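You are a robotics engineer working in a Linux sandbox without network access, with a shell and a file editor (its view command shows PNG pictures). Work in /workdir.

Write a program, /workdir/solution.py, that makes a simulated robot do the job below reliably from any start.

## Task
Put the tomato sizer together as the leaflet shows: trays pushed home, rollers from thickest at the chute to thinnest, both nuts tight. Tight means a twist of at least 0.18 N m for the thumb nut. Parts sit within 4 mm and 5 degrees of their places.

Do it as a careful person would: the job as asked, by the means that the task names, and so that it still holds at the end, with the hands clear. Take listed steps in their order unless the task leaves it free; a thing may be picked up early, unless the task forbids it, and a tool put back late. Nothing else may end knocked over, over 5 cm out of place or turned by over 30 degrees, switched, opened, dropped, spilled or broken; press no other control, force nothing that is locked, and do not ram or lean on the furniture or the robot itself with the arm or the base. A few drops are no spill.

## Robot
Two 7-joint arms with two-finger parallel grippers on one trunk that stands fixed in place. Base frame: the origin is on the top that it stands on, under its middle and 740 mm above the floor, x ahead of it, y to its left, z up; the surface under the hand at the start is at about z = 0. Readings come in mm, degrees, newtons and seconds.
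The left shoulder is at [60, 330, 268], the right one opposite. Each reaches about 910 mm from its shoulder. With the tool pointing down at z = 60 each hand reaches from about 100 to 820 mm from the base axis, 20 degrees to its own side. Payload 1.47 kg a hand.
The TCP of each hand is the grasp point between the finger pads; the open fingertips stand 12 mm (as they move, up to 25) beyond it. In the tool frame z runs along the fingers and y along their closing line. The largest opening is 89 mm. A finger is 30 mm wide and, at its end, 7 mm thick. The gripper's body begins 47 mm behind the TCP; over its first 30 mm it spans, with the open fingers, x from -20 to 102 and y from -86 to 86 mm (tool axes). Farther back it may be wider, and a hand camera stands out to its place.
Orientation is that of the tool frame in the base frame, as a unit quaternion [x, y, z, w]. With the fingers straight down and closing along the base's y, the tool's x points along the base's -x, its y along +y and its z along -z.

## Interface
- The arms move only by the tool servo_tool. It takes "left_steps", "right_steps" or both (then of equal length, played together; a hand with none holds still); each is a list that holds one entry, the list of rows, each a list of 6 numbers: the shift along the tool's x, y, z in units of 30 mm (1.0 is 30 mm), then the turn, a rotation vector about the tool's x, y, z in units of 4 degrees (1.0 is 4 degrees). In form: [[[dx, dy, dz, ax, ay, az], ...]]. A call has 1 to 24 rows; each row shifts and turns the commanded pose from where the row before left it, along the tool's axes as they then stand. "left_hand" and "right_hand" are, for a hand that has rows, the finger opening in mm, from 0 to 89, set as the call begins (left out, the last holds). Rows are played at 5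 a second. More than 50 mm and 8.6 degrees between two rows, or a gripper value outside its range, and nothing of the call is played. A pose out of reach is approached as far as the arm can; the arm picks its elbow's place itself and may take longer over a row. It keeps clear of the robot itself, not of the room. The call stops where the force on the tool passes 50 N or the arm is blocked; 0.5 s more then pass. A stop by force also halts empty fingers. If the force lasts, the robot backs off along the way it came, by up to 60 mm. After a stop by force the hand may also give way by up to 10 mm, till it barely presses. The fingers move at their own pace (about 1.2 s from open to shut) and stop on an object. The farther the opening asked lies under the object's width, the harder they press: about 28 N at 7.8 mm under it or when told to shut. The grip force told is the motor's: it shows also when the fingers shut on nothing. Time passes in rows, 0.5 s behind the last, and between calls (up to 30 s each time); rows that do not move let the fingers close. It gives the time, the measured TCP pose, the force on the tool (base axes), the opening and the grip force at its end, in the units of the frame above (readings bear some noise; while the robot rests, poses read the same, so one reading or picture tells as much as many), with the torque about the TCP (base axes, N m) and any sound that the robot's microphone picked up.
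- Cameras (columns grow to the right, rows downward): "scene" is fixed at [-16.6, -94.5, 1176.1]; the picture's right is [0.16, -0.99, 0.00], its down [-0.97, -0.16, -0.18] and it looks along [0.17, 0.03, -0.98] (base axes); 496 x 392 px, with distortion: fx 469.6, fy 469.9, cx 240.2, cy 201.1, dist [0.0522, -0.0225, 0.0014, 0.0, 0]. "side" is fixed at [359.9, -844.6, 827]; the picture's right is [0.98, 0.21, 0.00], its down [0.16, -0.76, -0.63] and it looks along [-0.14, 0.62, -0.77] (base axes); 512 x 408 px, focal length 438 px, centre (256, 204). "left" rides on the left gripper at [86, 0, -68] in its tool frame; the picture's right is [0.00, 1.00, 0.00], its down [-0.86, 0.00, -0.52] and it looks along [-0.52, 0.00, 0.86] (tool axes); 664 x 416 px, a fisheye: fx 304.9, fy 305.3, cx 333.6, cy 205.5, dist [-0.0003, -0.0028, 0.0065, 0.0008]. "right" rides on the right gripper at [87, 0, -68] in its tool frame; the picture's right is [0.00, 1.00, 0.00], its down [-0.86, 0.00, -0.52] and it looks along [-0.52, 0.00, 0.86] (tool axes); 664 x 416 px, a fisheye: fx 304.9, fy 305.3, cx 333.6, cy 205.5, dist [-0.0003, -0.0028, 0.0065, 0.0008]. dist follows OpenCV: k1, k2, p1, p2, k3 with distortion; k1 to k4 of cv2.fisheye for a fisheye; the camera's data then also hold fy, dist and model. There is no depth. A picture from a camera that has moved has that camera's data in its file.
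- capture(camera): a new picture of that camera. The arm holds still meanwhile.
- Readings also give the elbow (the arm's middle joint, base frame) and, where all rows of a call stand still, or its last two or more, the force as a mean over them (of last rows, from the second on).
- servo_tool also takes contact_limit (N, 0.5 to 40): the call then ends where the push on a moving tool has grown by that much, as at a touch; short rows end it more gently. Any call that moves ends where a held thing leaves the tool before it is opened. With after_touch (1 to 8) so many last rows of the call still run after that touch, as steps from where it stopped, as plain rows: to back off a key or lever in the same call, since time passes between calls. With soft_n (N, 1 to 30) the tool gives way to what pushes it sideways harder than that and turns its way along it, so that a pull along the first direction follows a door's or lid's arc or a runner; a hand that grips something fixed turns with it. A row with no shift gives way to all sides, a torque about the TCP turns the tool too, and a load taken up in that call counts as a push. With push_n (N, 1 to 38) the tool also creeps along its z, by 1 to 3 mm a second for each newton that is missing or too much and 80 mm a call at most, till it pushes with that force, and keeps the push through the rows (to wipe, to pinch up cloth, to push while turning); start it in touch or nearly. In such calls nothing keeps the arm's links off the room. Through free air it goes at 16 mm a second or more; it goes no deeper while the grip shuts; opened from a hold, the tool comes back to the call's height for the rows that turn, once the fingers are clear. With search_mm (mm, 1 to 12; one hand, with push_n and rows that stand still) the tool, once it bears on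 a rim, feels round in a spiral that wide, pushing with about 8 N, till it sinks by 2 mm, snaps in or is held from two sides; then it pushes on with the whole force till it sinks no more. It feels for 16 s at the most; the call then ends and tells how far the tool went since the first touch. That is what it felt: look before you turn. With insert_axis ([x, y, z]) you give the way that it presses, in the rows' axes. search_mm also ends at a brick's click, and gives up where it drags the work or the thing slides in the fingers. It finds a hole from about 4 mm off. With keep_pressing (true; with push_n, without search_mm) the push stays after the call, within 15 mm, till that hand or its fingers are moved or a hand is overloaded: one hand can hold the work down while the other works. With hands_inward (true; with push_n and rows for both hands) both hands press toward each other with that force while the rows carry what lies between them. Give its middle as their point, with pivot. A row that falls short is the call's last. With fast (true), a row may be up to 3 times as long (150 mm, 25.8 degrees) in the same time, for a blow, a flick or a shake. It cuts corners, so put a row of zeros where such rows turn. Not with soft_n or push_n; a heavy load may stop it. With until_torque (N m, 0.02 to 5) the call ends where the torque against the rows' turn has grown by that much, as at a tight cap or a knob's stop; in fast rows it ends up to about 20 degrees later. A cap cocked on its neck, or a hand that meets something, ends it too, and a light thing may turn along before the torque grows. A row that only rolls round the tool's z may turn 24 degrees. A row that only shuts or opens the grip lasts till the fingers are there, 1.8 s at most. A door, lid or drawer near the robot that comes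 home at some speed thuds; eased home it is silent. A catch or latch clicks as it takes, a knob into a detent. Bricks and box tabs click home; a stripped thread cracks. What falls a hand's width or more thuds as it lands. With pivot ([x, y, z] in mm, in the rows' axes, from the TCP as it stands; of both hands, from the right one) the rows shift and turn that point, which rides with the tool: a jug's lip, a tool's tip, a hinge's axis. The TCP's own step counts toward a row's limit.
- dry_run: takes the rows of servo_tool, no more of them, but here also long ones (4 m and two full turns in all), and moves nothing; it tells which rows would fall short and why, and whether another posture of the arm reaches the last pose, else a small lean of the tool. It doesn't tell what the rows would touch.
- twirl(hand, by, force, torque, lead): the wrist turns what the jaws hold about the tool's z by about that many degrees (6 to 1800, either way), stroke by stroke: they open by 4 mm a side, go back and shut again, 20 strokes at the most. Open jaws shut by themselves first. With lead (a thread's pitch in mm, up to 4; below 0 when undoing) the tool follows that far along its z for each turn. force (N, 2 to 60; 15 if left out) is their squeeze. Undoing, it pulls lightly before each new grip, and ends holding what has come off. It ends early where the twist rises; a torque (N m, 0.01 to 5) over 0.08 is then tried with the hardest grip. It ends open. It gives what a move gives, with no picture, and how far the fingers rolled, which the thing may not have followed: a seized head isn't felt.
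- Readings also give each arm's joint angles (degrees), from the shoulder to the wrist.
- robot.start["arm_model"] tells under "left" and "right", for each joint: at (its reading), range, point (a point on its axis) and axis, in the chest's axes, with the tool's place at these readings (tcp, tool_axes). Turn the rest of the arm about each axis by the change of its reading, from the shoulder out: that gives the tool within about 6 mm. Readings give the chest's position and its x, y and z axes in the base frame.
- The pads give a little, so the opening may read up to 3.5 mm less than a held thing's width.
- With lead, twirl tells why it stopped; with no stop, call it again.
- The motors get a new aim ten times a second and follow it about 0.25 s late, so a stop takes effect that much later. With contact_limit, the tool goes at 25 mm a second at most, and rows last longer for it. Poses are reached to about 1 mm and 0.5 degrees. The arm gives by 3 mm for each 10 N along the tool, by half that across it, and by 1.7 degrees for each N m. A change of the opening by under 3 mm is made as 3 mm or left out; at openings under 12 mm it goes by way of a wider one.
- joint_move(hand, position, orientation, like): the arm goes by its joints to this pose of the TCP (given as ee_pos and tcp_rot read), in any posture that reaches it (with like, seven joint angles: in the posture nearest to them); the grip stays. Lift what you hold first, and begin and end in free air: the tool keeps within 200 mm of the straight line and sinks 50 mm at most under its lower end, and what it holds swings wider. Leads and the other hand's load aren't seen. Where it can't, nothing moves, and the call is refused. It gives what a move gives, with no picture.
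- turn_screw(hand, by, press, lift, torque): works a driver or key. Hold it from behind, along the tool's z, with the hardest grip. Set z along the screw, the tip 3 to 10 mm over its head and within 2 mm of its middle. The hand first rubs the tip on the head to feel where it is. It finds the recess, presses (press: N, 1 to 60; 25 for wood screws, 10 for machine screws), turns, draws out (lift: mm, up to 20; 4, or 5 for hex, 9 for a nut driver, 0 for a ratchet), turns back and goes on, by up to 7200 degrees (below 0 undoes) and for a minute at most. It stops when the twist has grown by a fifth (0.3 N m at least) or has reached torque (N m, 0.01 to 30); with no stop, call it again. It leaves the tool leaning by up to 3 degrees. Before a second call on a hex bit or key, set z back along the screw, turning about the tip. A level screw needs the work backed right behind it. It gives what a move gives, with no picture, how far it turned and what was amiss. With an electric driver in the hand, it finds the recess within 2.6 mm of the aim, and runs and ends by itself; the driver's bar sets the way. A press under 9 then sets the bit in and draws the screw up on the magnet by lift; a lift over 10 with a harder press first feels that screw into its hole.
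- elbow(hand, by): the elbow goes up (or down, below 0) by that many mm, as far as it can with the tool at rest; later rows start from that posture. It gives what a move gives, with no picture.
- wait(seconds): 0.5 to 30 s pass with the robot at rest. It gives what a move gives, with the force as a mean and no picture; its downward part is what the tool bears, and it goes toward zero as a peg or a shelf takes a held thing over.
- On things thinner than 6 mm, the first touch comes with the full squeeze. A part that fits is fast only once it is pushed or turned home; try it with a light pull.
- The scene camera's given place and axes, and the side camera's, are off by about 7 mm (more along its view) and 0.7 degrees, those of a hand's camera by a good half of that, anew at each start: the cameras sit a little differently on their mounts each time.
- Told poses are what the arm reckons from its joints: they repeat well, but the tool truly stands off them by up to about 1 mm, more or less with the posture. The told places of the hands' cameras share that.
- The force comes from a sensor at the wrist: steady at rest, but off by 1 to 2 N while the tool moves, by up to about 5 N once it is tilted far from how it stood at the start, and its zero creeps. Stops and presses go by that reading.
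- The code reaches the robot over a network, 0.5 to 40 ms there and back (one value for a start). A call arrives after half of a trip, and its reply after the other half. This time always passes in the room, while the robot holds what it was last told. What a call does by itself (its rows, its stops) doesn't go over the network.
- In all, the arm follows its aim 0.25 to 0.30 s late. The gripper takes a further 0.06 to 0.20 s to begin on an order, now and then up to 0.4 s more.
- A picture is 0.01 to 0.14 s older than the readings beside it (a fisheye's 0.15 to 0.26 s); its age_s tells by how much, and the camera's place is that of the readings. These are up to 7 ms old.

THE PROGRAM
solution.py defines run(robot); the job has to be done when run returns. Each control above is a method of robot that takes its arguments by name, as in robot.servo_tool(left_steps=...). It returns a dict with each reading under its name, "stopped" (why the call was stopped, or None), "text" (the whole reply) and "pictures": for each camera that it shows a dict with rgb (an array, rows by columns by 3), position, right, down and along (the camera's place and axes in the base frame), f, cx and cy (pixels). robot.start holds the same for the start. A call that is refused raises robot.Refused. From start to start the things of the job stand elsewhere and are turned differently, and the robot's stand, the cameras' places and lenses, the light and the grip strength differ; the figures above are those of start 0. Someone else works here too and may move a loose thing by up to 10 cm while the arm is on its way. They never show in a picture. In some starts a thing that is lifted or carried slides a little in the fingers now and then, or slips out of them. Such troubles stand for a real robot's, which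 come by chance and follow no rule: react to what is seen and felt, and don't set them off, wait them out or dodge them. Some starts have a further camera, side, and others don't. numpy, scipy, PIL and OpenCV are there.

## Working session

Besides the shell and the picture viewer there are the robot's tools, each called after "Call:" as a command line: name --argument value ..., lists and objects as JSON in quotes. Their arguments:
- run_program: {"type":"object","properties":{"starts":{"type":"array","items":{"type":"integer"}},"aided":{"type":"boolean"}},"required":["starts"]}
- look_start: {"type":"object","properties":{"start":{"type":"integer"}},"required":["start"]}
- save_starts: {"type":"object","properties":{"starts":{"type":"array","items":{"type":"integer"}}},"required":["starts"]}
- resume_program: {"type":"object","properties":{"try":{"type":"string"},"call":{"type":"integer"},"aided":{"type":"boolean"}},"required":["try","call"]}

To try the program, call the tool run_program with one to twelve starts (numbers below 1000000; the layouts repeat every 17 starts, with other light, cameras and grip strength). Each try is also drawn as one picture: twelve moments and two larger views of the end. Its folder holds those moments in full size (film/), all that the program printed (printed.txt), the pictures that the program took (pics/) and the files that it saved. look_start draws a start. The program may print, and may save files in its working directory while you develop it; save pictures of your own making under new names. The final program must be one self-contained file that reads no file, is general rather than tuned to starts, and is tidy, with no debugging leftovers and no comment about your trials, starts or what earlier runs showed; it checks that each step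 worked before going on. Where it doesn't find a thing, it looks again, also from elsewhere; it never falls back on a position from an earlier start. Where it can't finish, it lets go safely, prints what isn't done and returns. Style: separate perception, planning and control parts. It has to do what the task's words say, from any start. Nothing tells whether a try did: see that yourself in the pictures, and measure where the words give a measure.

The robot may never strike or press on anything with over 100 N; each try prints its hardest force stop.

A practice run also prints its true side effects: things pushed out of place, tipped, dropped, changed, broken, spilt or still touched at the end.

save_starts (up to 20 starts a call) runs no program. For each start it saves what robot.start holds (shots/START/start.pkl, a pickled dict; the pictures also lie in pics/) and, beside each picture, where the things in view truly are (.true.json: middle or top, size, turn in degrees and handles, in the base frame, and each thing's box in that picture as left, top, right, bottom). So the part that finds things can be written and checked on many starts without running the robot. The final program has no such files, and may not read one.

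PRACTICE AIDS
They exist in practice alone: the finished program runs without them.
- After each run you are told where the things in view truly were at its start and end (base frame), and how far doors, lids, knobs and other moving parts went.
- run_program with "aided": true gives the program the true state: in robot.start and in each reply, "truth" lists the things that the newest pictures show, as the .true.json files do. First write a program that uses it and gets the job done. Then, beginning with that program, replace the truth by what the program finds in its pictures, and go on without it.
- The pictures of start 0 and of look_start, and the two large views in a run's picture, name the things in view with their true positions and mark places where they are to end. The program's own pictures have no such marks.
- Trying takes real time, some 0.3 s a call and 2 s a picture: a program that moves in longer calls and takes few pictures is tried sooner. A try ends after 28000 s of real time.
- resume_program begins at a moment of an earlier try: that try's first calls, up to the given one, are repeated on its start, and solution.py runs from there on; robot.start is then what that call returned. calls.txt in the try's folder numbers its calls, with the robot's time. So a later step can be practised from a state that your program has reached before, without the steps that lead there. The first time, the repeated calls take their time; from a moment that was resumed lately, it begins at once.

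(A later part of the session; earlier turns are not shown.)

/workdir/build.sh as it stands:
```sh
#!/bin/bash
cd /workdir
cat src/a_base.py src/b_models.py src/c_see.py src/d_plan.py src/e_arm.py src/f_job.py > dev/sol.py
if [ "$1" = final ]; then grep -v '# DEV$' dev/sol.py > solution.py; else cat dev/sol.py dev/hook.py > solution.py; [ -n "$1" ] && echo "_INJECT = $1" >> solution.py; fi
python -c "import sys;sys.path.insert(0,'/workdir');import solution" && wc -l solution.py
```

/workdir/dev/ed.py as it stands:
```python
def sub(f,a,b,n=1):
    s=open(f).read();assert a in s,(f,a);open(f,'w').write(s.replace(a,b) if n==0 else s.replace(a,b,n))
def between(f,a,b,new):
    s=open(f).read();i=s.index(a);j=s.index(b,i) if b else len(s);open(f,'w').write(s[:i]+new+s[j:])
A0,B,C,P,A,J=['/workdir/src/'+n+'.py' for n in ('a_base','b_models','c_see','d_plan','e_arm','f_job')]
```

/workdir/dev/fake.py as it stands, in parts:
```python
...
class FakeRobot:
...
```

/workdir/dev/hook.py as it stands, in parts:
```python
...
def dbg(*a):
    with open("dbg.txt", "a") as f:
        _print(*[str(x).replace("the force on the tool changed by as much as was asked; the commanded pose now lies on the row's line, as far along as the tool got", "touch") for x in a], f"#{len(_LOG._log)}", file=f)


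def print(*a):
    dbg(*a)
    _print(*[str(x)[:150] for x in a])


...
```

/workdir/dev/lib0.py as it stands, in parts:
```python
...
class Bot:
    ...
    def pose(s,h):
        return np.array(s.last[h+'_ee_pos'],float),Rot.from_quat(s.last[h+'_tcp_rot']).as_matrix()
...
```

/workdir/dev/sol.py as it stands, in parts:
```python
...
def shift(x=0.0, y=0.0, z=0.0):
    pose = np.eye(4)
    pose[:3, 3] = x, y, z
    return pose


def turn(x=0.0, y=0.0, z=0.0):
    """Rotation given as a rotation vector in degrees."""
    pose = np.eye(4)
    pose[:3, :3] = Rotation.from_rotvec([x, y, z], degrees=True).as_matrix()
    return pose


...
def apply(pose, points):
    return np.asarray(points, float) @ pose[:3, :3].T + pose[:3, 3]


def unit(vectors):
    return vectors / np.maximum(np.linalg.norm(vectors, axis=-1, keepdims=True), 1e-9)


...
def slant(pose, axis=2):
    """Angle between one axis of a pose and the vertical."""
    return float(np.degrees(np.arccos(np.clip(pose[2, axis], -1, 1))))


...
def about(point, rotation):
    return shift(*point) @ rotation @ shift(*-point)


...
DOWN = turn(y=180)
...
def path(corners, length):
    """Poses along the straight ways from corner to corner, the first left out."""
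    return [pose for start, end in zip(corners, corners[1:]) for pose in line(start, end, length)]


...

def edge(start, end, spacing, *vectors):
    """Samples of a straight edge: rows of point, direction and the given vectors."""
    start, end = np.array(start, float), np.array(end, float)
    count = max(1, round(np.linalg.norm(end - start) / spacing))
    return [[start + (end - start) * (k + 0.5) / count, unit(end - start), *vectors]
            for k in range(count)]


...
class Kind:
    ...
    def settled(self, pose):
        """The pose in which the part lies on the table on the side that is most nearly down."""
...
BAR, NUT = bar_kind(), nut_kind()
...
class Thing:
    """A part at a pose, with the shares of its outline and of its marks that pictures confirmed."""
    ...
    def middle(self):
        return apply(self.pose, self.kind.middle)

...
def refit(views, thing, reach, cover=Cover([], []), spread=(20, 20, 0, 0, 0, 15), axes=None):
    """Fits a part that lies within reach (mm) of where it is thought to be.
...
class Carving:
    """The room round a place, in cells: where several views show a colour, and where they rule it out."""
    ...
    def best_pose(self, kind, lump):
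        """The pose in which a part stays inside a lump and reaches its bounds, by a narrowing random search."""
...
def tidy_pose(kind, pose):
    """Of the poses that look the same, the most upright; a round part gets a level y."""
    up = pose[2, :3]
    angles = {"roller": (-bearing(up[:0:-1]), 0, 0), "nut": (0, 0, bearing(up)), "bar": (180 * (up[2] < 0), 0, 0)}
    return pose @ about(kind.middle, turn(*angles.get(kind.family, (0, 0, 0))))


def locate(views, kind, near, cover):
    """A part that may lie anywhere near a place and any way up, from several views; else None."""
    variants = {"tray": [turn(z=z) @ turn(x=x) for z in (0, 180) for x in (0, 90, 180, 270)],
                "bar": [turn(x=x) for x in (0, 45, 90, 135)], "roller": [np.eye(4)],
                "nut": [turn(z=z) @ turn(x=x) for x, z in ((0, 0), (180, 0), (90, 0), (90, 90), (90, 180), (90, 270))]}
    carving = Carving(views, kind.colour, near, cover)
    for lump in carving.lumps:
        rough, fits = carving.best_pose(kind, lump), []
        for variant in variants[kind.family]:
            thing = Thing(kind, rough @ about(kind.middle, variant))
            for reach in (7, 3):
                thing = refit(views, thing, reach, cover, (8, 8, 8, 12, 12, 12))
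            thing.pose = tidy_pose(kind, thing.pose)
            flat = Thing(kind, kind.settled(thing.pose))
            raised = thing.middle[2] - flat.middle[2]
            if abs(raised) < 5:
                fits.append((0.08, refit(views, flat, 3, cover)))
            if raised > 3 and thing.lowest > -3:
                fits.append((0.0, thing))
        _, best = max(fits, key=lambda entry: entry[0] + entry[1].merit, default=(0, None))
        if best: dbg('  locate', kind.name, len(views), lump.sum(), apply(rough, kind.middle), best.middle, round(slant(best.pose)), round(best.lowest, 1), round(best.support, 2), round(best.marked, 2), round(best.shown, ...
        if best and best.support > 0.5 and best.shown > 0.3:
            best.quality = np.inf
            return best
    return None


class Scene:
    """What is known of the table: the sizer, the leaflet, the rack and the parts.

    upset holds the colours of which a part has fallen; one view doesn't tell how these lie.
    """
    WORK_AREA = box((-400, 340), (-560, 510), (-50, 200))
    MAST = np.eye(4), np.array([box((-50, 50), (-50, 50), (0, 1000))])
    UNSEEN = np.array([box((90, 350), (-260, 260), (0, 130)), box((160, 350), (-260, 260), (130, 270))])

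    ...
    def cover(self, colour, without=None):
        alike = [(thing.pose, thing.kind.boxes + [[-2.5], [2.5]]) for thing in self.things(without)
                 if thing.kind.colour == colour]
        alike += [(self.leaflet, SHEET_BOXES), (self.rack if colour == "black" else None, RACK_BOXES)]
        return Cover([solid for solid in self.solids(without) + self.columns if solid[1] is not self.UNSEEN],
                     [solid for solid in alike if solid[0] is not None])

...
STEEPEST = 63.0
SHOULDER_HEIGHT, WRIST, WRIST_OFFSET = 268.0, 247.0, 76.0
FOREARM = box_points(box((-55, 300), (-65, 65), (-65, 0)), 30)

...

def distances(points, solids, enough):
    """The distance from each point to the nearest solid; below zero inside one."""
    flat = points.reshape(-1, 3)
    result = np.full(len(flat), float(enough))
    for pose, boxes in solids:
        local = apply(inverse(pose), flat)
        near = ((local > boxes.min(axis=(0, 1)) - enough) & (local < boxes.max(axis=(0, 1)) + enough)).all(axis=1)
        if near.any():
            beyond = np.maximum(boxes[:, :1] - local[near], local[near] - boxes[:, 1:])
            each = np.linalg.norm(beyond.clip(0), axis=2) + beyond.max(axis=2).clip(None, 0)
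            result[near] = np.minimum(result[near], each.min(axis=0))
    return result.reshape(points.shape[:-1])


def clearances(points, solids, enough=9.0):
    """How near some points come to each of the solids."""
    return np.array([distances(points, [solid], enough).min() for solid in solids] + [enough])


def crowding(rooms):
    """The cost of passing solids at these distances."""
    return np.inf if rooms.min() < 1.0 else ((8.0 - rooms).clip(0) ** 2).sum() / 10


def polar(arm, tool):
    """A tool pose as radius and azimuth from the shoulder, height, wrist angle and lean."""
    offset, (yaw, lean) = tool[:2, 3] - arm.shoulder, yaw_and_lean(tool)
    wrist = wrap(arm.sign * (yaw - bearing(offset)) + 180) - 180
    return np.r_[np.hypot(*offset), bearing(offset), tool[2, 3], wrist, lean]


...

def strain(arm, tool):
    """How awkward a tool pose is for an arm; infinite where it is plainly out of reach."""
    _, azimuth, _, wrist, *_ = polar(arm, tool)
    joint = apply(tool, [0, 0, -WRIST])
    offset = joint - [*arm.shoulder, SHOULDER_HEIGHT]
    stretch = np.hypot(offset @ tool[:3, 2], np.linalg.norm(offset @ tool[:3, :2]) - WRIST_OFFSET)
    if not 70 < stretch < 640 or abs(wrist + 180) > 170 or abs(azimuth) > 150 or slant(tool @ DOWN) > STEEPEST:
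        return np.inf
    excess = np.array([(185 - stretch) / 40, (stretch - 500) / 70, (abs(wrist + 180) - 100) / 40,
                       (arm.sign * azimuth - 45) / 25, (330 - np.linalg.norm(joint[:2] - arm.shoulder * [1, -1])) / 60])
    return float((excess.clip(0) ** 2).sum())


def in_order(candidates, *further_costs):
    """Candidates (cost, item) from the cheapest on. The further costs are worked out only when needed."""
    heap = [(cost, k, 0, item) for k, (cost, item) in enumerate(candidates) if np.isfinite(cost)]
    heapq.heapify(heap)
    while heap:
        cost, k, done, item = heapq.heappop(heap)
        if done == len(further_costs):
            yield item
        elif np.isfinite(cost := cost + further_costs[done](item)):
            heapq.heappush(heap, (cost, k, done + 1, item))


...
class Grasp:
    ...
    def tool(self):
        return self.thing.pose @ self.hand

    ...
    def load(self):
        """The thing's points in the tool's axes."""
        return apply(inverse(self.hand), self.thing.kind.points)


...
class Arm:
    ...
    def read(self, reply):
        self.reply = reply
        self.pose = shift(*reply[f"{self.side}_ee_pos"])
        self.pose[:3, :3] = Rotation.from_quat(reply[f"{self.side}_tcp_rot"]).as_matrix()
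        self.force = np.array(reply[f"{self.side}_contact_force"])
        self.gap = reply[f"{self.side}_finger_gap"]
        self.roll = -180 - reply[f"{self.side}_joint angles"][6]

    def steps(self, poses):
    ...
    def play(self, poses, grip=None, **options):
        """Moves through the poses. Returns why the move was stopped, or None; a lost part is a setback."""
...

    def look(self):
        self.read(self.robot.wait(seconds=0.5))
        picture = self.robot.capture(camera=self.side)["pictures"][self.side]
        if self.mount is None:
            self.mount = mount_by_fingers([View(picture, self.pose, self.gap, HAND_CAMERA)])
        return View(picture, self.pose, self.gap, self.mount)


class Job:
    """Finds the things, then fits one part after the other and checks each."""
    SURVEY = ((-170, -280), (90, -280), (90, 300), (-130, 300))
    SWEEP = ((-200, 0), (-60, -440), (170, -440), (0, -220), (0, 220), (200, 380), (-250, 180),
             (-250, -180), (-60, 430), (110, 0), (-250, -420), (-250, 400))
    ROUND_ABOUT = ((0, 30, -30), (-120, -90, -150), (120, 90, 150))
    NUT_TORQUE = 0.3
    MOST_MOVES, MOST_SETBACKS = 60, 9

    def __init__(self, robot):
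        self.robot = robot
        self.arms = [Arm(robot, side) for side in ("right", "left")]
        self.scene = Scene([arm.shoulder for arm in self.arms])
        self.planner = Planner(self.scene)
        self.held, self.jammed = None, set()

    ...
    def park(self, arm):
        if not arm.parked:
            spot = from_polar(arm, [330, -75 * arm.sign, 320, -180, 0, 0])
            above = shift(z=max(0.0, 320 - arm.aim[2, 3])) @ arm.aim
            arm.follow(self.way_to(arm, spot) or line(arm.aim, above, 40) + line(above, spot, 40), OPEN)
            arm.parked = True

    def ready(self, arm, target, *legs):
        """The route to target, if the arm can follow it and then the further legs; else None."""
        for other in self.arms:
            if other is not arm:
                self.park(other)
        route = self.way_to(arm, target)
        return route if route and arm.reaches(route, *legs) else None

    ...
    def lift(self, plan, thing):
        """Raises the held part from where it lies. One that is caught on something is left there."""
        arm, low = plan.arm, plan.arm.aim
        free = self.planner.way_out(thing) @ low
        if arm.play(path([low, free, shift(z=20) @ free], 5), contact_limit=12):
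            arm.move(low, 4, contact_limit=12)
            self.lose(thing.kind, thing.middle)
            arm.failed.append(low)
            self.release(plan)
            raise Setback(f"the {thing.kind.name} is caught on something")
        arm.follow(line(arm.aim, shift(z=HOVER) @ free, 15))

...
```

```bash
cd /workdir/dev && cat t17.py; cat t19.py; cat h.py | head -60; ls ../runs | tail -30
```

```text
# replays every examine of some runs through locate
from fake import *
import multiprocessing as mp
def cases(run):
    L=load(run);last=L[0][2];V=[]
    for i,(n,kw,r) in enumerate(L):
        if n=='capture': V.append((i,kw['camera'],last,r))
        elif n=='note':
            if kw=='examine': yield run,i,r,V[len(V)-r['views']:]
        elif 'left_ee_pos' in r: last=r
def restore(r):
    S=Scene([np.array([60,-330]),np.array([60,330])]);s=r['scene'];S.sizer,S.leaflet,S.rack=s['sizer'],s['leaflet'],s['rack']
    S.loose=[Thing(KINDS[n],p) for n,p in s['loose']];S.fitted={[t for t in SEATS if t.name==n][0]:None for n,p in s['fitted']}
    for seat,(n,p) in zip(list(S.fitted),s['fitted']): S.fitted[seat]=Thing(seat.kind,p)
    return S
def mk(r,V): return [View(full(c['pictures'][side]),toolof(last,side),last[side+'_finger_gap'],r['mounts'][side]) for i,side,last,c in V]
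def one(c):
    run,i,r,V=c;out=[];sol.dbg=lambda *a:out.append(' '.join(map(str,a)))
    S=restore(r);views=mk(r,V);kind=KINDS[r['kind']];t0=time.time()
    t=len(views)>1 and locate(views,kind,r['target'],S.cover(kind.colour))
    T=[x for v in V for x in v[3].get('truth') or [] if x['name'].split()[-1]==kind.family and np.linalg.norm(np.array(x['centre'][:2])-r['target'][:2])<180]
    ref=t.middle if t else r['target'];T=sorted(T,key=lambda x:np.linalg.norm(x['centre']-ref))[:1]
    return f"{run} {i} {kind.name} {time.time()-t0:.0f}s "+('OK' if t else 'NONE')+f" truth {[(np.round(x['centre']).tolist(),round(x['tilt'])) for x in T]}\n"+'\n'.join('     '+o.replace('locate '+kind.name,'') for o in out)
if __name__=="__main__":
    runs=[r.split('/')[-1] for a in sys.argv[1:] for r in sorted(glob.glob('/workdir/runs/'+a))]
    C=[c for run in runs for c in cases(run)]
    np.set_printoptions(precision=1)
    for o in mp.Pool(6).imap(one,C): print(o)
# crops of an examine around a given point, with the black mask
from t17 import *
ims=[]
for a in sys.argv[1:]:
    run,n,*p=a.split(':');p=np.array(p,float)
    for run,i,r,V in cases(run):
        if abs(i-int(n))<=1:
            for v in mk(r,V):
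                im=bgr(v);c=v.project(p[None])[0].astype(int);W=int(45*v.scale(p));m=v.mask(KINDS[r['kind']].colour)
                c=np.clip(c,0,[663,415])
                cut=lambda x:cv2.resize(cv2.copyMakeBorder(x,W,W,W,W,0)[c[1]:c[1]+2*W,c[0]:c[0]+2*W][::-1,::-1],(250,250),interpolation=cv2.INTER_CUBIC)
                a=cut(im);b=a.copy();b[cut(m)>.5]=(255,0,255);ims+=[a,b]
mont(ims,6,'/workdir/v/m1.png')
from t import *
KINDS={k.name:k for k in TRAYS+ROLLERS+[BAR,NUT]}
def load(run):
    r=glob.glob(f'/workdir/runs/{run}');return pickle.load(open(r[0]+'/log.pkl','rb'))
def shots(run):
    L=load(run);last=L[0][2];mounts={}
    for n,kw,r in L:
        if n=='note' and 'mount' in r: mounts[r['side']]=r['mount']
    for i,(n,kw,r) in enumerate(L):
        if n=='capture':
            c=kw['camera']
            def make(c=c,r=r,last=last,i=i):
                p=full(r['pictures'][c]);v=View(p,toolof(last,c),last[c+'_finger_gap'],mounts.get(c,HAND_CAMERA)) if c in('left','right') else View(p)
                v.side=c;v.truth=r.get('truth');v.n=i;return v
            nxt=L[i+1] if i+1<len(L) else (None,None,None)
            yield i,c,last,make,(nxt[1],nxt[2]) if nxt[0]=='note' else (None,None),r.get('truth')
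        elif n!='note' and 'left_ee_pos' in r: last=r
def pic(run,n):
    c=[s for s in shots(run) if s[0]<=n];return c[-1][3]()
def calls(run,a,b):
    L=load(run)
    for i in range(a,min(b,len(L))):
        n,kw,r=L[i]
        if n in('note','capture'): print(i,n,kw);continue
        h='left' if any(k.startswith('left') for k in kw) or kw.get('hand')=='left' else 'right'
        o={k:v for k,v in kw.items() if 'steps' not in k};ex=[l[:260] for l in r.get('text','').split('\n') if not l.startswith(('time','left_','right_','chest','left joints','right joints'))]
        print(i,n,len(kw.get(h+'_steps',[[]])[0]),o,*([r['time'],r[h+'_ee_pos'],r[h+'_contact_force'],r[h+'_finger_gap'],np.round(r[h+'_joint angles']).astype(int)] if 'time' in r and n!='dry_run' else []),ex)
if __name__=='__main__':
    if sys.argv[1]=='calls': calls(sys.argv[2],int(sys.argv[3]),int(sys.argv[4]))
    if sys.argv[1]=='pics':
        ims=[]
        for a in sys.argv[2:]:
            if '_' in a: run=a;continue
            v=pic(run,int(a));im=np.ascontiguousarray(bgr(v)[::-1,::-1] if v.tool is not None else bgr(v));cv2.putText(im,f'{run} {v.n}',(5,400),0,.6,(0,255,255),2);ims.append(im)
        mont(ims,3 if len(ims)>4 else 2,'v/m1.png',.8 if len(ims)>4 else 1)
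    if sys.argv[1]=='crops':
        ims=[];w=int(sys.argv[2])
        for a in sys.argv[3:]:
            if '_' in a: run=a;continue
            v=pic(run,int(a));im=bgr(v);c=v.project(apply(v.tool,[0,0,17 if v.gap<60 else 85])[None])[0].astype(int)
            im=cv2.copyMakeBorder(im,w,w,w,w,0)[c[1]:c[1]+2*w,c[0]:c[0]+2*w][::-1,::-1];im=cv2.resize(im,(300,300),interpolation=cv2.INTER_CUBIC);cv2.putText(im,f'{run[4:]} {v.n}',(5,290),0,.5,(0,255,255),1);ims.append(im)
        mont(ims,6,'v/m1.png')
015_start14
015_start15
015_start16
015_start5
015_start6
015_start7
015_start8
015_start9
016_start11
016_start14
016_start2
016_start3
016_start7
017_start11
017_start28
017_start31
018_start7
019_start1
019_start11
019_start14
019_start28
019_start4
020_start14
020_start2
020_start5
020_start8
021_start14
021_start2
021_start5
021_start8
```

```bash
cd /workdir && python - <<'E'
import pickle,numpy as np
np.set_printoptions(precision=1,suppress=True,linewidth=200)
s=pickle.load(open('shots/0/start.pkl','rb'))
for k,v in s['arm_model']['left'].items(): print(k,np.round(np.array(v),2).tolist())
E
cat dev/fake.py
```

```text
at [43.93, -14.06, -5.76, 118.87, -1.45, 75.14, -141.35]
range [[-175.0, 175.0], [-116.0, 118.0], [-175.0, 175.0], [-3.0, 181.0], [-175.0, 175.0], [-95.0, 178.0], [-175.0, 175.0]]
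point [[60.0, 330.0, 0.0], [60.0, 330.0, 0.0], [8.7, 379.4, 284.3], [48.9, 348.0, 296.9], [323.9, 130.1, 283.9], [323.9, 130.1, 283.9], [383.2, 82.6, 186.9]]
axis [[0.0, 0.0, -1.0], [0.69, 0.72, 0.0], [0.18, -0.17, -0.97], [0.62, 0.78, -0.02], [-0.75, 0.6, 0.26], [0.63, 0.78, 0.0], [0.0, -0.0, 1.0]]
from h import *
import sol
sol.dbg=lambda *a:print(*a)
sol.note=lambda *a,**k:None
class FakeRobot:
    class Refused(Exception): pass
    def __init__(s,start): s.start=start
def scene_of(run,skip=()):
    L=load(run);start=L[0][2];job=Job(FakeRobot(start));S=job.scene
    F=[r['sizer'] for n,kw,r in L if n=='note' and 'sizer' in r][0];S.sizer=F
    for a in job.arms: a.sizer=F
    T={}
    for n,kw,r in L[:62]:
        for t in (r.get('truth') or []) if n!='note' else []: T.setdefault((t['name'],tuple(np.round(np.array(t['centre'])/20))),t)
    trays=list(TRAYS)
    for t in T.values():
        c=np.array(t['centre'],float);n=t['name']
        if 'tray' in n and trays: S.loose.append(Thing(trays.pop(0),shift(*c[:2])@turn(z=t['yaw']+90)@shift(14)))
        elif n=='roller rack': S.rack=shift(*c[:2])@turn(z=t['yaw']+90);S.rack_filled=4
        elif 'roller' in n and n in KINDS: S.loose.append(Thing(KINDS[n],shift(*c)@turn(z=t['yaw']+90)))
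        elif n in KINDS: S.loose.append(Thing(KINDS[n],shift(*c[:2])@turn(z=t['yaw'])))
        elif n=='leaflet' and S.leaflet is None: S.leaflet=shift(*c[:2])@turn(z=t['yaw']+90)@shift(-96)@SHEET
    return job
def fit_up_to(job,k):
    S=job.scene
    for seat in SEATS[:k]:
        S.forget(S.known(seat.kind)[0]);S.fitted[seat]=Thing(seat.kind,S.sizer@seat.home)
def show(plan):
    g=plan.grasp
    return (plan.arm.side,'seat' if plan.seat else 'aside','grasp slant',round(slant(g.tool@DOWN)),'w',g.width,g.opening,'-> slant',round(slant(plan.way[-1])),'tool',round(slant(plan.tools()[-1]@DOWN)),'fall',round(Thing(g.thing.kind,plan.way[-1]).lowest,1),'at',plan.way[-1][:2,3].round().tolist(),'settles',round(slant(g.thing.kind.settled(plan.way[-1]))))Traceback (most recent call last):
    return bound(*args, **kwds)
numpy._core._exceptions._UFuncOutputCastingError: Cannot cast ufunc 'multiply' output from dtype('float64') to dtype('bool') with casting rule 'same_kind'

During handling of the above exception, another exception occurred:

Traceback (most recent call last):
  File "<stdin>", line 4, in <module>
numpy._core._exceptions._UFuncOutputCastingError: Cannot cast ufunc 'multiply' output from dtype('float64') to dtype('bool') with casting rule 'same_kind'
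```

```bash
cd /workdir/dev && cat > e7.py <<'E'
from ed import *
between(P,'def strain(arm, tool):','def in_order(','''def stretch_and_bend(arm, tool):
    """How far the wrist is from the shoulder, and the angle between forearm and fingers with the elbow up."""
    offset = apply(tool, [0, 0, -WRIST]) - [*arm.shoulder, SHOULDER_HEIGHT]
    outward = unit(offset * [1, 1, 0])
    fingers = np.arctan2(tool[2, 2], tool[:3, 2] @ outward)
    wrist = complex(offset @ outward, offset[2]) - WRIST_OFFSET * 1j * np.exp(1j * fingers)
    cosine = (FOREARM_LENGTH ** 2 + abs(wrist) ** 2 - UPPER_ARM_LENGTH ** 2) / (2 * FOREARM_LENGTH * abs(wrist))
    return abs(wrist), np.degrees(np.angle(wrist) - np.arccos(np.clip(cosine, -1, 1)) - fingers) - FOREARM_KINK


def strain(arm, tool):
    """How awkward a tool pose is for an arm; infinite where it is plainly out of reach or would flip the wrist."""
    _, azimuth, _, wrist, *_ = polar(arm, tool)
    stretch, bend = stretch_and_bend(arm, tool)
    if not 70 < stretch < 640 or abs(wrist + 180) > 170 or abs(azimuth) > 150 or slant(tool @ DOWN) > STEEPEST:
        return np.inf
    from_other_shoulder = np.linalg.norm(apply(tool, [0, 0, -WRIST])[:2] - arm.shoulder * [1, -1])
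    excess = np.array([(185 - stretch) / 40, (stretch - 500) / 70, (abs(wrist + 180) - 100) / 40,
                       (arm.sign * azimuth - 45) / 25, (330 - from_other_shoulder) / 60])
    return float((excess.clip(0) ** 2).sum())


''')
sub(P,'FOREARM = box_points','UPPER_ARM_LENGTH, FOREARM_LENGTH, FOREARM_KINK = 298.0, 351.0, 12.8\nFOREARM = box_points')
E
python e7.py && cd .. && ./build.sh && cd dev && cat > t20.py <<'E'
from fake import *
for run in sys.argv[1:]:
    L=load(run);job=Job(FakeRobot(L[0][2]));R=[]
    for i,(n,kw,r) in enumerate(L):
        if n=='servo_tool' and 'time' in r:
            a=job.arms[0 if 'right_steps' in kw else 1];a.read(r);s,b=stretch_and_bend(a,a.pose);j=r[a.side+'_joint angles']
            R.append([i,s,b,*j,slant(a.pose@DOWN)])
    R=np.array(R);ok=(abs(R[:,7])<30)&(R[:,8]>0)
    print(run,'err',np.percentile((R[:,2]-R[:,8])[ok],[1,10,50,90,99]).round(1),'min bend',R[:,2].min().round(),'min j6',R[:,8].min(),'max|j5|',abs(R[:,7]).max(),'max|j3|',abs(R[:,5]).max())
    bad=np.flatnonzero(R[:,8]<5)
    if len(bad): print(R[max(0,bad[0]-3):bad[0]+8].round())
E
python t20.py 021_start8 021_start2 021_start14 021_start5 019_start1 019_start4 019_start11 019_start28 019_start14
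```

```text
2211 solution.py
021_start8 err [-7.2 -4.4 -0.9 -0.1  6.4] min bend -79.0 min j6 -95.4 max|j5| 159.5 max|j3| 156.0
[[ 925.  434.   64.  137.  -37. -128.  118.  -26.   70.   24.   28.]
 [ 926.  435.   67.  136.  -34. -127.  118.  -24.   72.   23.   28.]
 [ 927.  441.   74.  132.  -28. -121.  117.  -19.   78.   20.   28.]
 [ 928.  270.  -75.   41.   47.  -38.  155.   -2.  -74.   30.   62.]
 [ 929.  295.  -79.   38.   56.  -34.  150.    2.  -78.   32.   62.]
 [ 930.  295.  -79.   38.   56.  -34.  150.    2.  -78.   32.   62.]
 [ 931.  256.  -69.   44.   39.  -42.  157.   -5.  -69.   28.   62.]
 [ 933.  487.   67.   18.   54.  -50.   57. -138.  -90.   26.    8.]
 [ 934.  449.   52.   25.   50.  -48.   72. -144.  -74.    8.    0.]
 [ 940.  439.   51.   38.   62.  -77.   79. -120.  -84.  142.    0.]
 [ 941.  438.   51.   39.   66.  -82.   80. -116.  -86.  172.    0.]]
021_start2 err [-8.4 -5.1 -1.1 -0.1  0.9] min bend 18.0 min j6 20.1 max|j5| 82.0 max|j3| 156.1
021_start14 err [-7.  -4.2 -0.5 -0.1  2.6] min bend 8.0 min j6 -88.2 max|j5| 160.8 max|j3| 142.9
[[ 813.  375.   50.  -80.  -36.  143.  130.  -46.   55.  148.   62.]
 [ 814.  374.   50.  -80.  -36.  143.  130.  -46.   55.  148.   62.]
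 [ 815.  363.   60.  -76.  -24.  138.  133.  -49.   63.  143.   62.]
 [ 817.  335.   41. -111.  -33.  118.  112. -130.  -63.   59.   14.]
 [ 818.  358.   48. -107.  -32.  124.  104. -150.  -61.   35.    0.]
 [ 823.  418.   79. -144.  -33.   86.   95. -146.  -88.   92.    0.]
 [ 824.  392.   80. -175.  -19.   82.  102. -161.  -81.  158.    0.]
 [ 826.  429.   61.   63.   -4.  -62.  120.   -4.   61.  -20.    0.]
 [ 827.  488.   55.   82.   23.  -35.  105.   15.   56.  -49.    0.]
 [ 831.  495.   56.  102.   35.  -60.  102.   34.   63.   84.    0.]
 [ 832.  496.   55.  103.   36.  -61.  102.   35.   64.   90.    0.]]
021_start5 err [-11.6  -6.6  -1.1   0.2   4.4] min bend 10.0 min j6 16.1 max|j5| 81.6 max|j3| 157.5
019_start1 err [-5.1 -3.3 -0.4 -0.1  3.4] min bend 8.0 min j6 25.4 max|j5| 98.2 max|j3| 100.5
019_start4 err [-4.1 -3.3 -1.2  0.1  3.5] min bend 10.0 min j6 15.7 max|j5| 97.4 max|j3| 149.9
019_start11 err [-5.1 -3.7 -0.8  0.   2.3] min bend 13.0 min j6 13.3 max|j5| 87.6 max|j3| 103.6
019_start28 err [-7.1 -5.  -1.7 -0.1  0.7] min bend 14.0 min j6 13.8 max|j5| 70.4 max|j3| 101.2
019_start14 err [-5.7 -2.4 -0.3 -0.   0.4] min bend 9.0 min j6 9.4 max|j5| 53.7 max|j3| 113.2
```

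```bash
cd /workdir/dev && cat > e8.py <<'E'
from ed import *
sub(P,"""    if not 70 < stretch < 640 or abs(wrist + 180) > 170 or abs(azimuth) > 150 or slant(tool @ DOWN) > STEEPEST:
        return np.inf
""","""    if not 70 < stretch < 640 or bend < -15 or abs(wrist + 180) > 170 or abs(azimuth) > 150 or slant(tool @ DOWN) > STEEPEST:
        return np.inf
""")
sub(P,"(stretch - 500) / 70, (abs(wrist + 180) - 100) / 40,","(stretch - 500) / 70, (12 - bend) / 10, (abs(wrist + 180) - 100) / 40,")
# distances belongs to the geometry
s=open(P).read();i=s.index('def distances(');j=s.index('def crowding(');blk=s[i:j];open(P,'w').write(s[:i]+s[j:])
sub(B,'def edge(start',blk+'def edge(start')
sub(A,"""        self.roll = -180 - reply[f"{self.side}_joint angles"][6]
""","""        joints = reply[f"{self.side}_joint angles"]
        self.roll, self.twisted = -180 - joints[6], abs(joints[4]) > 110 or joints[5] < 0
""")
sub(A,"    def look(self):","""    def untwist(self, joints):
        \"\"\"Changes to the posture nearest to these joint angles, keeping the tool's pose.\"\"\"
        self.read(self.robot.joint_move(hand=self.side, position=self.aim[:3, 3].tolist(), like=joints,
                                        orientation=Rotation.from_matrix(self.aim[:3, :3]).as_quat().tolist()))
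        self.aim = self.pose

    def look(self):""")
sub(J,"""            arm.parked = True
""","""            arm.parked = True
            if arm.twisted:
                arm.untwist(self.PARKED_JOINTS)
                dbg('untwist', arm.reply['text'])  # DEV
""")
sub(J,"    NUT_TORQUE = 0.3\n","    PARKED_JOINTS = [-75, -15, 0, 115, 0, 80, 0]\n    NUT_TORQUE = 0.3\n")
sub(J,"""        for other in self.arms:
            if other is not arm:
                self.park(other)
""","""        for other in self.arms:
            if other is not arm or arm.twisted:
                self.park(other)
""")
sub(J,"""        if arm.play(path([low, free, shift(z=20) @ free], 5), contact_limit=12):
""","""        if "force" in (arm.play(path([low, free, shift(z=20) @ free], 5), contact_limit=12) or ""):
""")
between(C,'def locate(','class Scene','''def resting_fits(views, kind, rough, cover):
    """Fits of a part that start from a rough pose and end with it lying on something, each with a bonus."""
    variants = {"tray": [turn(z=z) @ turn(x=x) for z in (0, 180) for x in (0, 90, 180, 270)],
                "bar": [turn(x=x) for x in (0, 45, 90, 135)], "roller": [np.eye(4)],
                "nut": [turn(z=z) @ turn(x=x) for x, z in ((0, 0), (180, 0), (90, 0), (90, 90), (90, 180), (90, 270))]}
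    for variant in variants[kind.family]:
        thing = Thing(kind, rough @ about(kind.middle, variant))
        for reach in (7, 3):
            thing = refit(views, thing, reach, cover, (8, 8, 8, 12, 12, 12))
        thing.pose = tidy_pose(kind, thing.pose)
        flat = Thing(kind, kind.settled(thing.pose))
        raised = thing.middle[2] - flat.middle[2]
        if abs(raised) < 5:
            yield 0.08, refit(views, flat, 3, cover)
        if raised > (3 if kind is BAR else 1) and thing.lowest > -3 and clearances(thing.points, cover.solids).min() < 6:
            yield 0.0, thing


def locate(views, kind, near, cover):
    """A part that may lie anywhere near a place and any way up, from several views; else None."""
    carving, found = Carving(views, kind.colour, near, cover), []
    for lump in carving.lumps:
        rough = carving.best_pose(kind, lump)
        fits = list(resting_fits(views, kind, rough, cover))
        _, best = max(fits, key=lambda entry: entry[0] + entry[1].merit, default=(0, None))
        if best: dbg('  locate', kind.name, len(views), lump.sum(), apply(rough, kind.middle), best.middle, round(slant(best.pose)), round(best.lowest, 1), round(best.support, 2), round(best.marked, 2), round(best.shown, 2), sorted({(round(float(b + t.merit), 2), round(slant(t.pose))) for b, t in fits})[::-1][:4])  # DEV
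        if best and best.support > (0.75 if kind is NUT else 0.5) and best.shown > 0.3:
            best.quality = np.inf
            found.append(best)
            if best.support > 0.8:
                break
    return max(found, key=lambda thing: thing.merit, default=None)


''')
E
python e8.py && cd .. && ./build.sh && cd dev && time python t17.py '021*' '019*' > /tmp/t17.txt; cut -c1-200 /tmp/t17.txt | head -150
```

```text
2229 solution.py
021_start14 109 green tray 7s OK truth [([266.0, -225.0, 27.0], 90)]
        3 3837 [ 278.3 -226.1   29.3] [ 279.6 -223.8   27.7] 90 0.4 0.75 0.4 1.0 [(0.91, 90), (0.89, 90), (0.85, 90), (0.8, 90)]
021_start14 139 green tray 7s OK truth [([327.0, -426.0, 19.0], 5)]
        3 5073 [ 342.  -431.1   19.6] [ 339.5 -430.8   18.3] 7 -1.5 0.96 0.52 1.0 [(1.17, 7), (0.99, 174), (0.98, 90), (0.98, 0)]
021_start14 168 green tray 8s OK truth [([170.0, -501.0, 17.0], 0)]
        3 4590 [ 155.6 -502.    19.2] [ 155.6 -502.9   17. ] 0 -0.0 0.91 0.6 1.0 [(1.23, 0), (1.02, 0), (0.92, 180), (0.76, 180)]
021_start14 325 thickest roller 5s OK truth [([174.0, -146.0, 30.0], 4)]
        3 71 [ 186.5 -154.6   61.4] [ 157.7 -182.7   20. ] 0 0.0 0.52 0.5 1.0 [(0.8, 0), (0.6, 8)]
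021_start14 343 thickest roller 5s OK truth [([120.0, -214.0, 20.0], 28)]
        3 2299 [ 119.4 -213.6   20.7] [ 120.6 -213.7   20. ] 0 0.0 0.88 0.5 1.0 [(1.16, 0)]
021_start14 475 keeper bar 7s OK truth [([416.0, -452.0, 6.0], 180)]
        3 1314 [ 415.5 -452.4   10. ] [ 416.  -452.7    6. ] 0 -0.0 0.82 0.65 1.0 [(1.42, 0), (1.41, 0), (1.02, 90), (0.99, 90)]
021_start14 530 keeper bar 5s OK truth [([589.0, -604.0, 6.0], 0)]
        3 1663 [ 585.2 -606.7   10.3] [ 588.1 -604.6    6. ] 0 -0.0 0.98 0.59 1.0 [(1.54, 0), (0.73, 90), (0.72, 90), (0.69, 90)]
021_start14 628 thumb nut 20s NONE truth [([375.0, -202.0, 82.0], 30)]
        3 52 [ 371.7 -196.2   79.3] [ 369.3 -195.4   84.7] 68 70.9 0.36 0.25 1.0 [(0.46, 68), (0.45, 56), (0.35, 90), (0.34, 111)]
        3 31 [ 383.3 -135.3   84.4] [ 393.7 -140.7   82.8] 81 69.0 0.38 0.17 1.0 [(0.45, 81), (0.34, 101), (0.3, 159), (0.3, 19)]
        3 30 [ 404.5 -115.6   55.3] [ 406.1 -109.8   46.1] 72 32.2 0.46 0.0 1.0 [(0.46, 72), (0.42, 95), (0.41, 23), (0.4, 108)]
021_start14 643 thumb nut 2s NONE truth []

021_start14 662 thumb nut 19s OK truth [([375.0, -202.0, 82.0], 30)]
        3 277 [ 390.2 -137.8   81.1] [ 387.6 -139.8   85.9] 164 74.0 0.39 0.22 1.0 [(0.48, 164), (0.47, 99), (0.47, 90), (0.43, 90)]
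        3 91 [ 244.9 -157.8   12.9] [ 241.7 -164.     8.5] 0 -0.0 0.56 0.5 1.0 [(0.84, 0), (0.76, 180), (0.72, 60), (0.7, 90)]
        3 51 [ 360.  -206.5   79.5] [ 357.  -207.2   73. ] 103 57.9 0.24 0.38 1.0 [(0.39, 103), (0.36, 138), (0.35, 48), (0.34, 120)]
        3 32 [ 450.4 -198.1   31.9] [ 451.9 -197.9   32.3] 105 17.1 0.88 0.5 1.0 [(1.07, 105), (0.2, 147), (0.2, 120), (0.2, 76)]
021_start14 684 thumb nut 21s NONE truth [([375.0, -202.0, 82.0], 30)]
        3 178 [ 386.  -205.5   77.5] [ 375.1 -202.7   84.2] 141 69.1 0.48 0.7 1.0 [(0.76, 141), (0.52, 46), (0.5, 100), (0.42, 109)]
        3 110 [ 377.8 -133.2   77.2] [ 378.9 -133.6   76.2] 85 62.4 0.5 0.0 1.0 [(0.5, 85), (0.48, 144), (0.43, 94), (0.42, 99)]
        3 29 [ 409.5 -253.6   62.4] [ 410.  -258.1   64.4] 99 49.8 0.7 0.5 1.0 [(0.9, 99), (0.72, 131), (0.64, 76), (0.63, 61)]
021_start14 708 thumb nut 13s OK truth [([296.0, 43.0, 9.0], 180)]
        3 210 [295.2  42.1   9. ] [296.5  42.5   8.5] 180 0.0 1.0 0.68 1.0 [(1.35, 180), (0.72, 0), (0.5, 90)]
021_start14 731 thumb nut 18s OK truth []
        3 307 [255.7 -36.5  11.8] [253.2 -32.1  17.3] 130 1.5 0.39 0.17 1.0 [(0.46, 130), (0.45, 180), (0.36, 90), (0.32, 0)]
        3 197 [291.   42.2  10.5] [290.8  41.    8.5] 180 0.0 1.0 0.72 1.0 [(1.37, 180), (1.36, 180), (1.35, 180), (0.71, 0)]
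021_start14 758 thumb nut 20s NONE truth []
        3 284 [349.9 -83.6  77.5] [353.7 -81.9  85.1] 95 70.9 0.38 0.25 1.0 [(0.48, 95), (0.4, 82), (0.39, 84), (0.26, 23)]
021_start14 773 thumb nut 14s OK truth []
        3 192 [289.8  41.9  11.1] [290.5  41.8   8.5] 180 0.0 1.0 0.62 1.0 [(1.33, 180), (0.7, 0), (0.69, 0), (0.48, 90)]
021_start14 802 thumb nut 8s OK truth [([401.0, 104.0, 14.0], 90)]
        3 194 [400.5 103.9  13.7] [400.4 104.   13.5] 90 0.0 1.0 0.53 1.0 [(1.29, 90), (0.68, 90), (0.61, 0), (0.59, 0)]
021_start14 835 thumb nut 12s OK truth [([400.0, 106.0, 9.0], 0)]
        3 239 [401.3 105.6  12.5] [400.  105.5   8.5] 0 -0.0 0.97 0.65 1.0 [(1.31, 0), (1.3, 0), (0.77, 180)]
021_start14 856 thumb nut 13s OK truth [([400.0, 106.0, 9.0], 0)]
        3 567 [ 188.1 -173.5   19.5] [ 183.  -182.7   13.5] 90 0.0 0.36 0.27 1.0 [(0.54, 90), (0.41, 97), (0.4, 122), (0.4, 90)]
        3 314 [398.1 103.   10.5] [399.8 105.    8.5] 0 -0.0 1.0 0.68 1.0 [(1.35, 0), (0.82, 90), (0.81, 90), (0.77, 180)]
021_start14 890 thumb nut 15s OK truth []
        3 138 [ 361.3 -130.5   37.5] [ 360.6 -136.9   35.5] 86 21.8 0.61 0.5 1.0 [(0.81, 86), (0.73, 92), (0.71, 97), (0.38, 111)]
        3 119 [279.  101.3  12.7] [268.8 101.5   8.5] 0 -0.0 1.0 0.92 1.0 [(1.45, 0), (1.0, 90), (0.98, 90), (0.61, 90)]
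021_start2 96 green tray 9s OK truth []
        3 4974 [ 320.5 -186.2   24.4] [ 321.7 -185.9   17. ] 180 0.0 0.74 0.5 1.0 [(1.02, 180), (0.99, 179), (0.86, 180), (0.85, 0)]
021_start2 123 yellow tray 7s OK truth []
        3 5849 [ 335.6 -294.4   19.2] [ 333.6 -296.9   17. ] 0 -0.0 0.94 0.97 1.0 [(1.41, 0), (1.15, 0), (1.02, 180), (0.88, 179)]
021_start2 215 green tray 7s OK truth [([267.0, -266.0, 17.0], 180)]
        3 4807 [ 267.  -279.2   21.4] [ 266.7 -280.1   17. ] 180 0.0 0.83 0.5 1.0 [(1.11, 180), (0.94, 180), (0.87, 0), (0.73, 0)]
021_start2 244 green tray 7s OK truth [([299.0, -207.0, 17.0], 180)]
        3 4176 [ 287.5 -207.    24.8] [ 285.5 -206.1   17. ] 180 0.0 0.67 0.5 1.0 [(0.95, 180), (0.78, 180), (0.76, 0), (0.67, 0)]
021_start2 272 green tray 8s OK truth [([264.0, -246.0, 17.0], 180)]
        3 4687 [ 264.4 -234.6   26.8] [ 264.1 -232.4   17. ] 180 0.0 0.8 0.5 1.0 [(1.08, 180), (0.88, 0), (0.86, 180), (0.73, 0)]
021_start2 300 green tray 8s OK truth [([257.0, -282.0, 17.0], 180)]
        3 4664 [ 256.9 -269.    26.3] [ 255.8 -268.    17. ] 180 0.0 0.77 0.5 1.0 [(1.05, 180), (0.9, 180), (0.82, 0), (0.73, 0)]
021_start2 329 green tray 9s OK truth []
        3 4310 [ 292.6 -271.4   25.9] [ 291.6 -272.    17. ] 180 0.0 0.58 0.5 1.0 [(0.86, 180), (0.68, 180), (0.64, 0), (0.57, 0)]
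021_start2 356 green tray 7s OK truth []
        3 4711 [ 268.8 -235.1   27. ] [ 269.3 -233.8   17. ] 180 0.0 0.77 0.5 1.0 [(1.05, 180), (0.87, 180), (0.86, 0), (0.72, 0)]
021_start2 384 green tray 8s OK truth []
        3 4727 [ 257.3 -271.1   26.1] [ 256.3 -270.6   17. ] 180 0.0 0.76 0.5 1.0 [(1.04, 180), (0.89, 180), (0.82, 0), (0.71, 0)]
021_start2 412 green tray 8s OK truth [([262.0, -245.0, 17.0], 180)]
        3 4784 [ 261.6 -230.4   26.5] [ 261.2 -230.5   17. ] 180 0.0 0.81 0.5 1.0 [(1.09, 180), (0.9, 180), (0.89, 0), (0.77, 0)]
021_start2 440 green tray 7s OK truth [([257.0, -280.0, 17.0], 180)]
        3 4689 [ 256.4 -267.    26. ] [ 255.3 -266.4   17. ] 180 0.0 0.7 0.5 1.0 [(0.98, 180), (0.87, 180), (0.82, 0), (0.72, 0)]
021_start2 469 green tray 9s OK truth [([274.0, -260.0, 17.0], 180)]
        3 4236 [ 288.8 -261.8   26.2] [ 287.9 -261.4   17. ] 180 -0.0 0.56 0.5 1.0 [(0.84, 180), (0.69, 180), (0.68, 0), (0.62, 0)]
021_start2 497 green tray 7s OK truth [([263.0, -267.0, 17.0], 180)]
        3 4755 [ 262.2 -282.1   26.2] [ 261.5 -281.4   17. ] 180 0.0 0.83 0.5 1.0 [(1.11, 180), (0.92, 180), (0.88, 0), (0.76, 0)]
021_start2 527 green tray 8s OK truth [([263.0, -253.0, 17.0], 180)]
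        3 4825 [ 261.1 -241.3   26.9] [ 261.3 -239.6   17. ] 180 0.0 0.73 0.5 1.0 [(1.01, 180), (0.87, 0), (0.86, 180), (0.74, 0)]
021_start2 555 green tray 7s OK truth [([188.0, -125.0, 17.0], 180)]
        3 4162 [ 189.6 -110.5   26.3] [ 188.8 -111.2   17. ] 180 0.0 0.68 0.5 1.0 [(0.96, 180), (0.78, 180), (0.69, 0), (0.61, 0)]
021_start2 583 green tray 7s OK truth [([250.0, -241.0, 17.0], 180)]
        3 4766 [ 247.7 -228.5   26.3] [ 247.7 -227.4   17. ] 180 0.0 0.66 0.5 1.0 [(0.94, 180), (0.82, 180), (0.77, 0), (0.67, 0)]
021_start2 613 green tray 7s OK truth []
        3 4787 [ 252.7 -283.    26.2] [ 253.2 -284.6   17. ] 180 0.0 0.76 0.5 1.0 [(1.04, 180), (0.89, 180), (0.79, 0), (0.7, 0)]
021_start2 643 green tray 5s OK truth []
        3 4818 [ 263.6 -242.7   26.3] [ 263.6 -239.8   17. ] 180 0.0 0.76 0.5 1.0 [(1.04, 180), (0.87, 180), (0.86, 0), (0.74, 0)]
021_start2 673 green tray 6s OK truth []
        3 4593 [ 239.4 -283.8   26.6] [ 239.6 -283.    17. ] 180 0.0 0.66 0.5 1.0 [(0.94, 180), (0.78, 180), (0.73, 0), (0.63, 0)]
021_start2 703 green tray 8s OK truth [([183.0, -136.0, 17.0], 180)]
        3 4394 [ 179. -125.   26.] [ 179.1 -123.    17. ] 180 0.0 0.58 0.5 1.0 [(0.86, 180), (0.72, 180), (0.58, 0), (0.5, 0)]
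021_start2 736 green tray 9s OK truth [([238.0, -102.0, 17.0], 180)]
        3 4238 [245.3 -92.   26.6] [246.2 -91.2  17. ] 180 0.0 0.61 0.5 1.0 [(0.89, 180), (0.73, 180), (0.63, 0), (0.62, 0)]
021_start2 763 green tray 8s OK truth [([183.0, -169.0, 17.0], 180)]
        3 4170 [ 181.8 -156.1   21.2] [ 181.1 -155.5   17. ] 180 0.0 0.68 0.5 1.0 [(0.96, 180), (0.79, 180), (0.69, 0), (0.62, 0)]
021_start2 791 green tray 7s OK truth [([181.0, -126.0, 17.0], 180)]
        3 4167 [ 182.  -115.9   26.6] [ 181.  -112.3   17. ] 180 0.0 0.68 0.5 1.0 [(0.96, 180), (0.78, 180), (0.72, 0), (0.63, 0)]
021_start2 819 green tray 8s OK truth [([242.0, -282.0, 17.0], 180)]
        3 4564 [ 241.3 -269.9   26. ] [ 240.4 -268.4   17. ] 180 0.0 0.73 0.5 1.0 [(1.01, 180), (0.88, 180), (0.76, 0), (0.69, 0)]
021_start2 847 green tray 7s OK truth []
        3 4409 [ 257.8 -232.4   25.7] [ 256.9 -230.7   17. ] 180 0.0 0.71 0.5 1.0 [(0.99, 180), (0.82, 180), (0.75, 0), (0.65, 0)]
021_start2 875 green tray 7s OK truth [([183.0, -126.0, 17.0], 180)]
        3 4191 [ 185.1 -113.9   26.5] [ 184.1 -112.2   17. ] 180 0.0 0.64 0.5 1.0 [(0.92, 180), (0.74, 0), (0.73, 180), (0.64, 0)]
021_start2 903 green tray 7s OK truth [([258.0, -252.0, 17.0], 180)]
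        3 4781 [ 255.6 -238.7   26.4] [ 255.9 -237.9   17. ] 180 0.0 0.7 0.5 1.0 [(0.98, 180), (0.81, 180), (0.77, 0), (0.64, 0)]
021_start2 932 green tray 8s OK truth [([276.0, -266.0, 17.0], 180)]
        3 4343 [ 290.7 -267.4   26.1] [ 289.4 -266.8   17. ] 180 0.0 0.55 0.5 1.0 [(0.83, 180), (0.67, 0), (0.66, 180), (0.62, 0)]
021_start2 959 green tray 7s OK truth [([260.0, -282.0, 17.0], 180)]
        3 4528 [ 260.8 -271.2   25.9] [ 260.8 -268.4   17. ] 180 0.0 0.71 0.5 1.0 [(0.99, 180), (0.82, 180), (0.79, 0), (0.69, 0)]
021_start2 991 green tray 8s OK truth [([263.0, -286.0, 17.0], 180)]
        3 4927 [ 261.6 -271.3   19.5] [ 261.6 -271.6   17. ] 180 0.0 0.8 0.5 1.0 [(1.08, 180), (0.88, 0), (0.86, 180), (0.73, 0)]
021_start2 1019 green tray 7s OK truth [([252.0, -242.0, 17.0], 180)]
        3 4648 [ 252.8 -231.    26.2] [ 251.1 -228.1   17. ] 180 -0.0 0.73 0.5 1.0 [(1.01, 180), (0.86, 180), (0.82, 0), (0.71, 0)]
021_start2 1048 green tray 8s OK truth [([272.0, -204.0, 17.0], 180)]
        3 3765 [ 286.  -203.9   25.9] [ 286.1 -204.3   17. ] 180 0.0 0.69 0.5 1.0 [(0.97, 180), (0.78, 180), (0.77, 0), (0.66, 0)]
021_start2 1076 green tray 8s OK truth [([246.0, -265.0, 17.0], 180)]
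        3 4569 [ 245.  -278.3   26.6] [ 243.7 -279.4   17. ] 180 0.0 0.69 0.5 1.0 [(0.97, 180), (0.79, 180), (0.7, 0), (0.65, 0)]
021_start2 1109 green tray 7s OK truth [([286.0, -105.0, 22.0], 4)]
        3 5329 [ 272.8 -101.9   19.7] [ 271.6 -104.5   19.4] 5 -2.3 0.83 0.63 1.0 [(1.08, 5), (0.95, 5), (0.88, 175), (0.76, 0)]
021_start2 1136 green tray 8s OK truth [([166.0, -104.0, 17.0], 0)]
        3 3551 [ 166.2 -118.7   21.5] [ 166.9 -118.2   17. ] 0 -0.0 0.74 0.79 1.0 [(1.14, 0), (0.99, 0), (0.73, 180), (0.67, 180)]
021_start2 1206 thickest roller 5s OK truth [([289.0, 207.0, 42.0], 34)]
        3 2656 [288.5 206.7  40.1] [289.3 207.1  41.5] 35 1.2 1.0 0.5 1.0 [(1.2, 35)]
021_start2 1239 thickest roller 4s OK truth [([201.0, -114.0, 20.0], 11)]
        3 2399 [ 200.3 -114.1   20.4] [ 200.6 -113.8   20. ] 0 0.0 0.85 0.5 1.0 [(1.13, 0)]
021_start2 1378 keeper bar 6s OK truth [([486.0, -21.0, 6.0], 0)]
        3 1388 [485.1 -19.4  10.3] [485.9 -20.9   6. ] 0 -0.0 0.95 0.66 1.0 [(1.55, 0), (0.64, 90), (0.63, 90)]
021_start2 1459 keeper bar 7s OK truth [([486.0, -21.0, 6.0], 0)]
        3 1458 [485.4 -17.3  10.2] [485.8 -20.8   6. ] 0 -0.0 0.9 0.61 1.0 [(1.47, 0), (0.9, 75), (0.87, 90), (0.8, 90)]
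021_start2 1492 keeper bar 8s OK truth [([486.0, -21.0, 6.0], 0)]
        3 1425 [486.4 -24.5  11.1] [486.2 -21.    6. ] 0 0.0 0.93 0.6 1.0 [(1.49, 0), (0.73, 90), (0.72, 90), (0.57, 90)]
021_start2 1525 keeper bar 7s OK truth [([486.0, -21.0, 6.0], 0)]
        3 1492 [485.7 -20.   12. ] [486.2 -20.8   6. ] 0 0.0 0.85 0.67 1.0 [(1.47, 0), (1.46, 0), (0.74, 90), (0.63, 90)]
021_start2 1558 keeper bar 7s OK truth [([486.0, -21.0, 6.0], 0)]
        3 1483 [485.2 -19.8   9.7] [485.5 -21.1   6. ] 0 0.0 0.92 0.63 1.0 [(1.5, 0), (0.87, 75), (0.67, 90), (0.64, 90)]
021_start2 1591 keeper bar 7s OK truth [([486.0, -21.0, 6.0], 0)]
        3 1483 [485.8 -19.5  10.8] [486.1 -21.    6. ] 0 -0.0 0.81 0.64 1.0 [(1.4, 0), (0.86, 75), (0.84, 90), (0.82, 90)]
021_start2 1624 keeper bar 8s OK truth [([486.0, -21.0, 6.0], 0)]
        3 1489 [486.3 -23.9   9.8] [486.3 -21.    6. ] 0 -0.0 0.83 0.64 1.0 [(1.42, 0), (0.81, 90), (0.62, 90), (0.61, 90)]
021_start2 1657 keeper bar 8s OK truth [([486.0, -21.0, 6.0], 0)]
        3 1424 [485.6 -21.9  11.7] [485.8 -20.6   6. ] 0 0.0 0.9 0.57 1.0 [(1.44, 0), (1.43, 0), (0.79, 90), (0.72, 90)]
021_start2 1690 keeper bar 8s OK truth [([486.0, -21.0, 6.0], 0)]
        3 1404 [486.  -21.3  10.1] [485.9 -20.9   6. ] 0 -0.0 0.89 0.6 1.0 [(1.45, 0), (0.74, 90)]
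021_start2 1723 keeper bar 8s OK truth [([486.0, -21.0, 6.0], 0)]
        3 1437 [485.9 -22.9  10.1] [486.1 -21.2   6. ] 0 -0.0 0.95 0.64 1.0 [(1.54, 0), (1.53, 0), (0.75, 90)]
021_start5 101 yellow tray 7s OK truth [([397.0, -137.0, 27.0], 83)]
        3 4651 [ 404.7 -148.8   29.4] [ 404.5 -149.2   27.1] 82 -0.2 0.76 0.43 1.0 [(0.93, 82), (0.86, 98), (0.83, 98), (0.77, 82)]
021_start5 119 yellow tray 7s NONE truth []

021_start5 134 yellow tray 7s OK truth [([397.0, -137.0, 27.0], 83)]
        3 5087 [ 404.  -148.5   29.6] [ 404.7 -148.9   27.2] 82 -0.2 0.86 0.48 1.0 [(1.06, 82), (0.96, 82), (0.93, 97), (0.92, 97)]
021_start5 253 yellow tray 8s OK truth [([397.0, -137.0, 27.0], 83)]
        3 5325 [ 404.  -150.8   27.6] [ 404.1 -149.5   27.4] 83 0.3 0.88 0.51 1.0 [(1.08, 83), (0.99, 97), (0.98, 97), (0.97, 83)]
real	3m55.618s
user	7m34.463s
sys	0m8.558s
```

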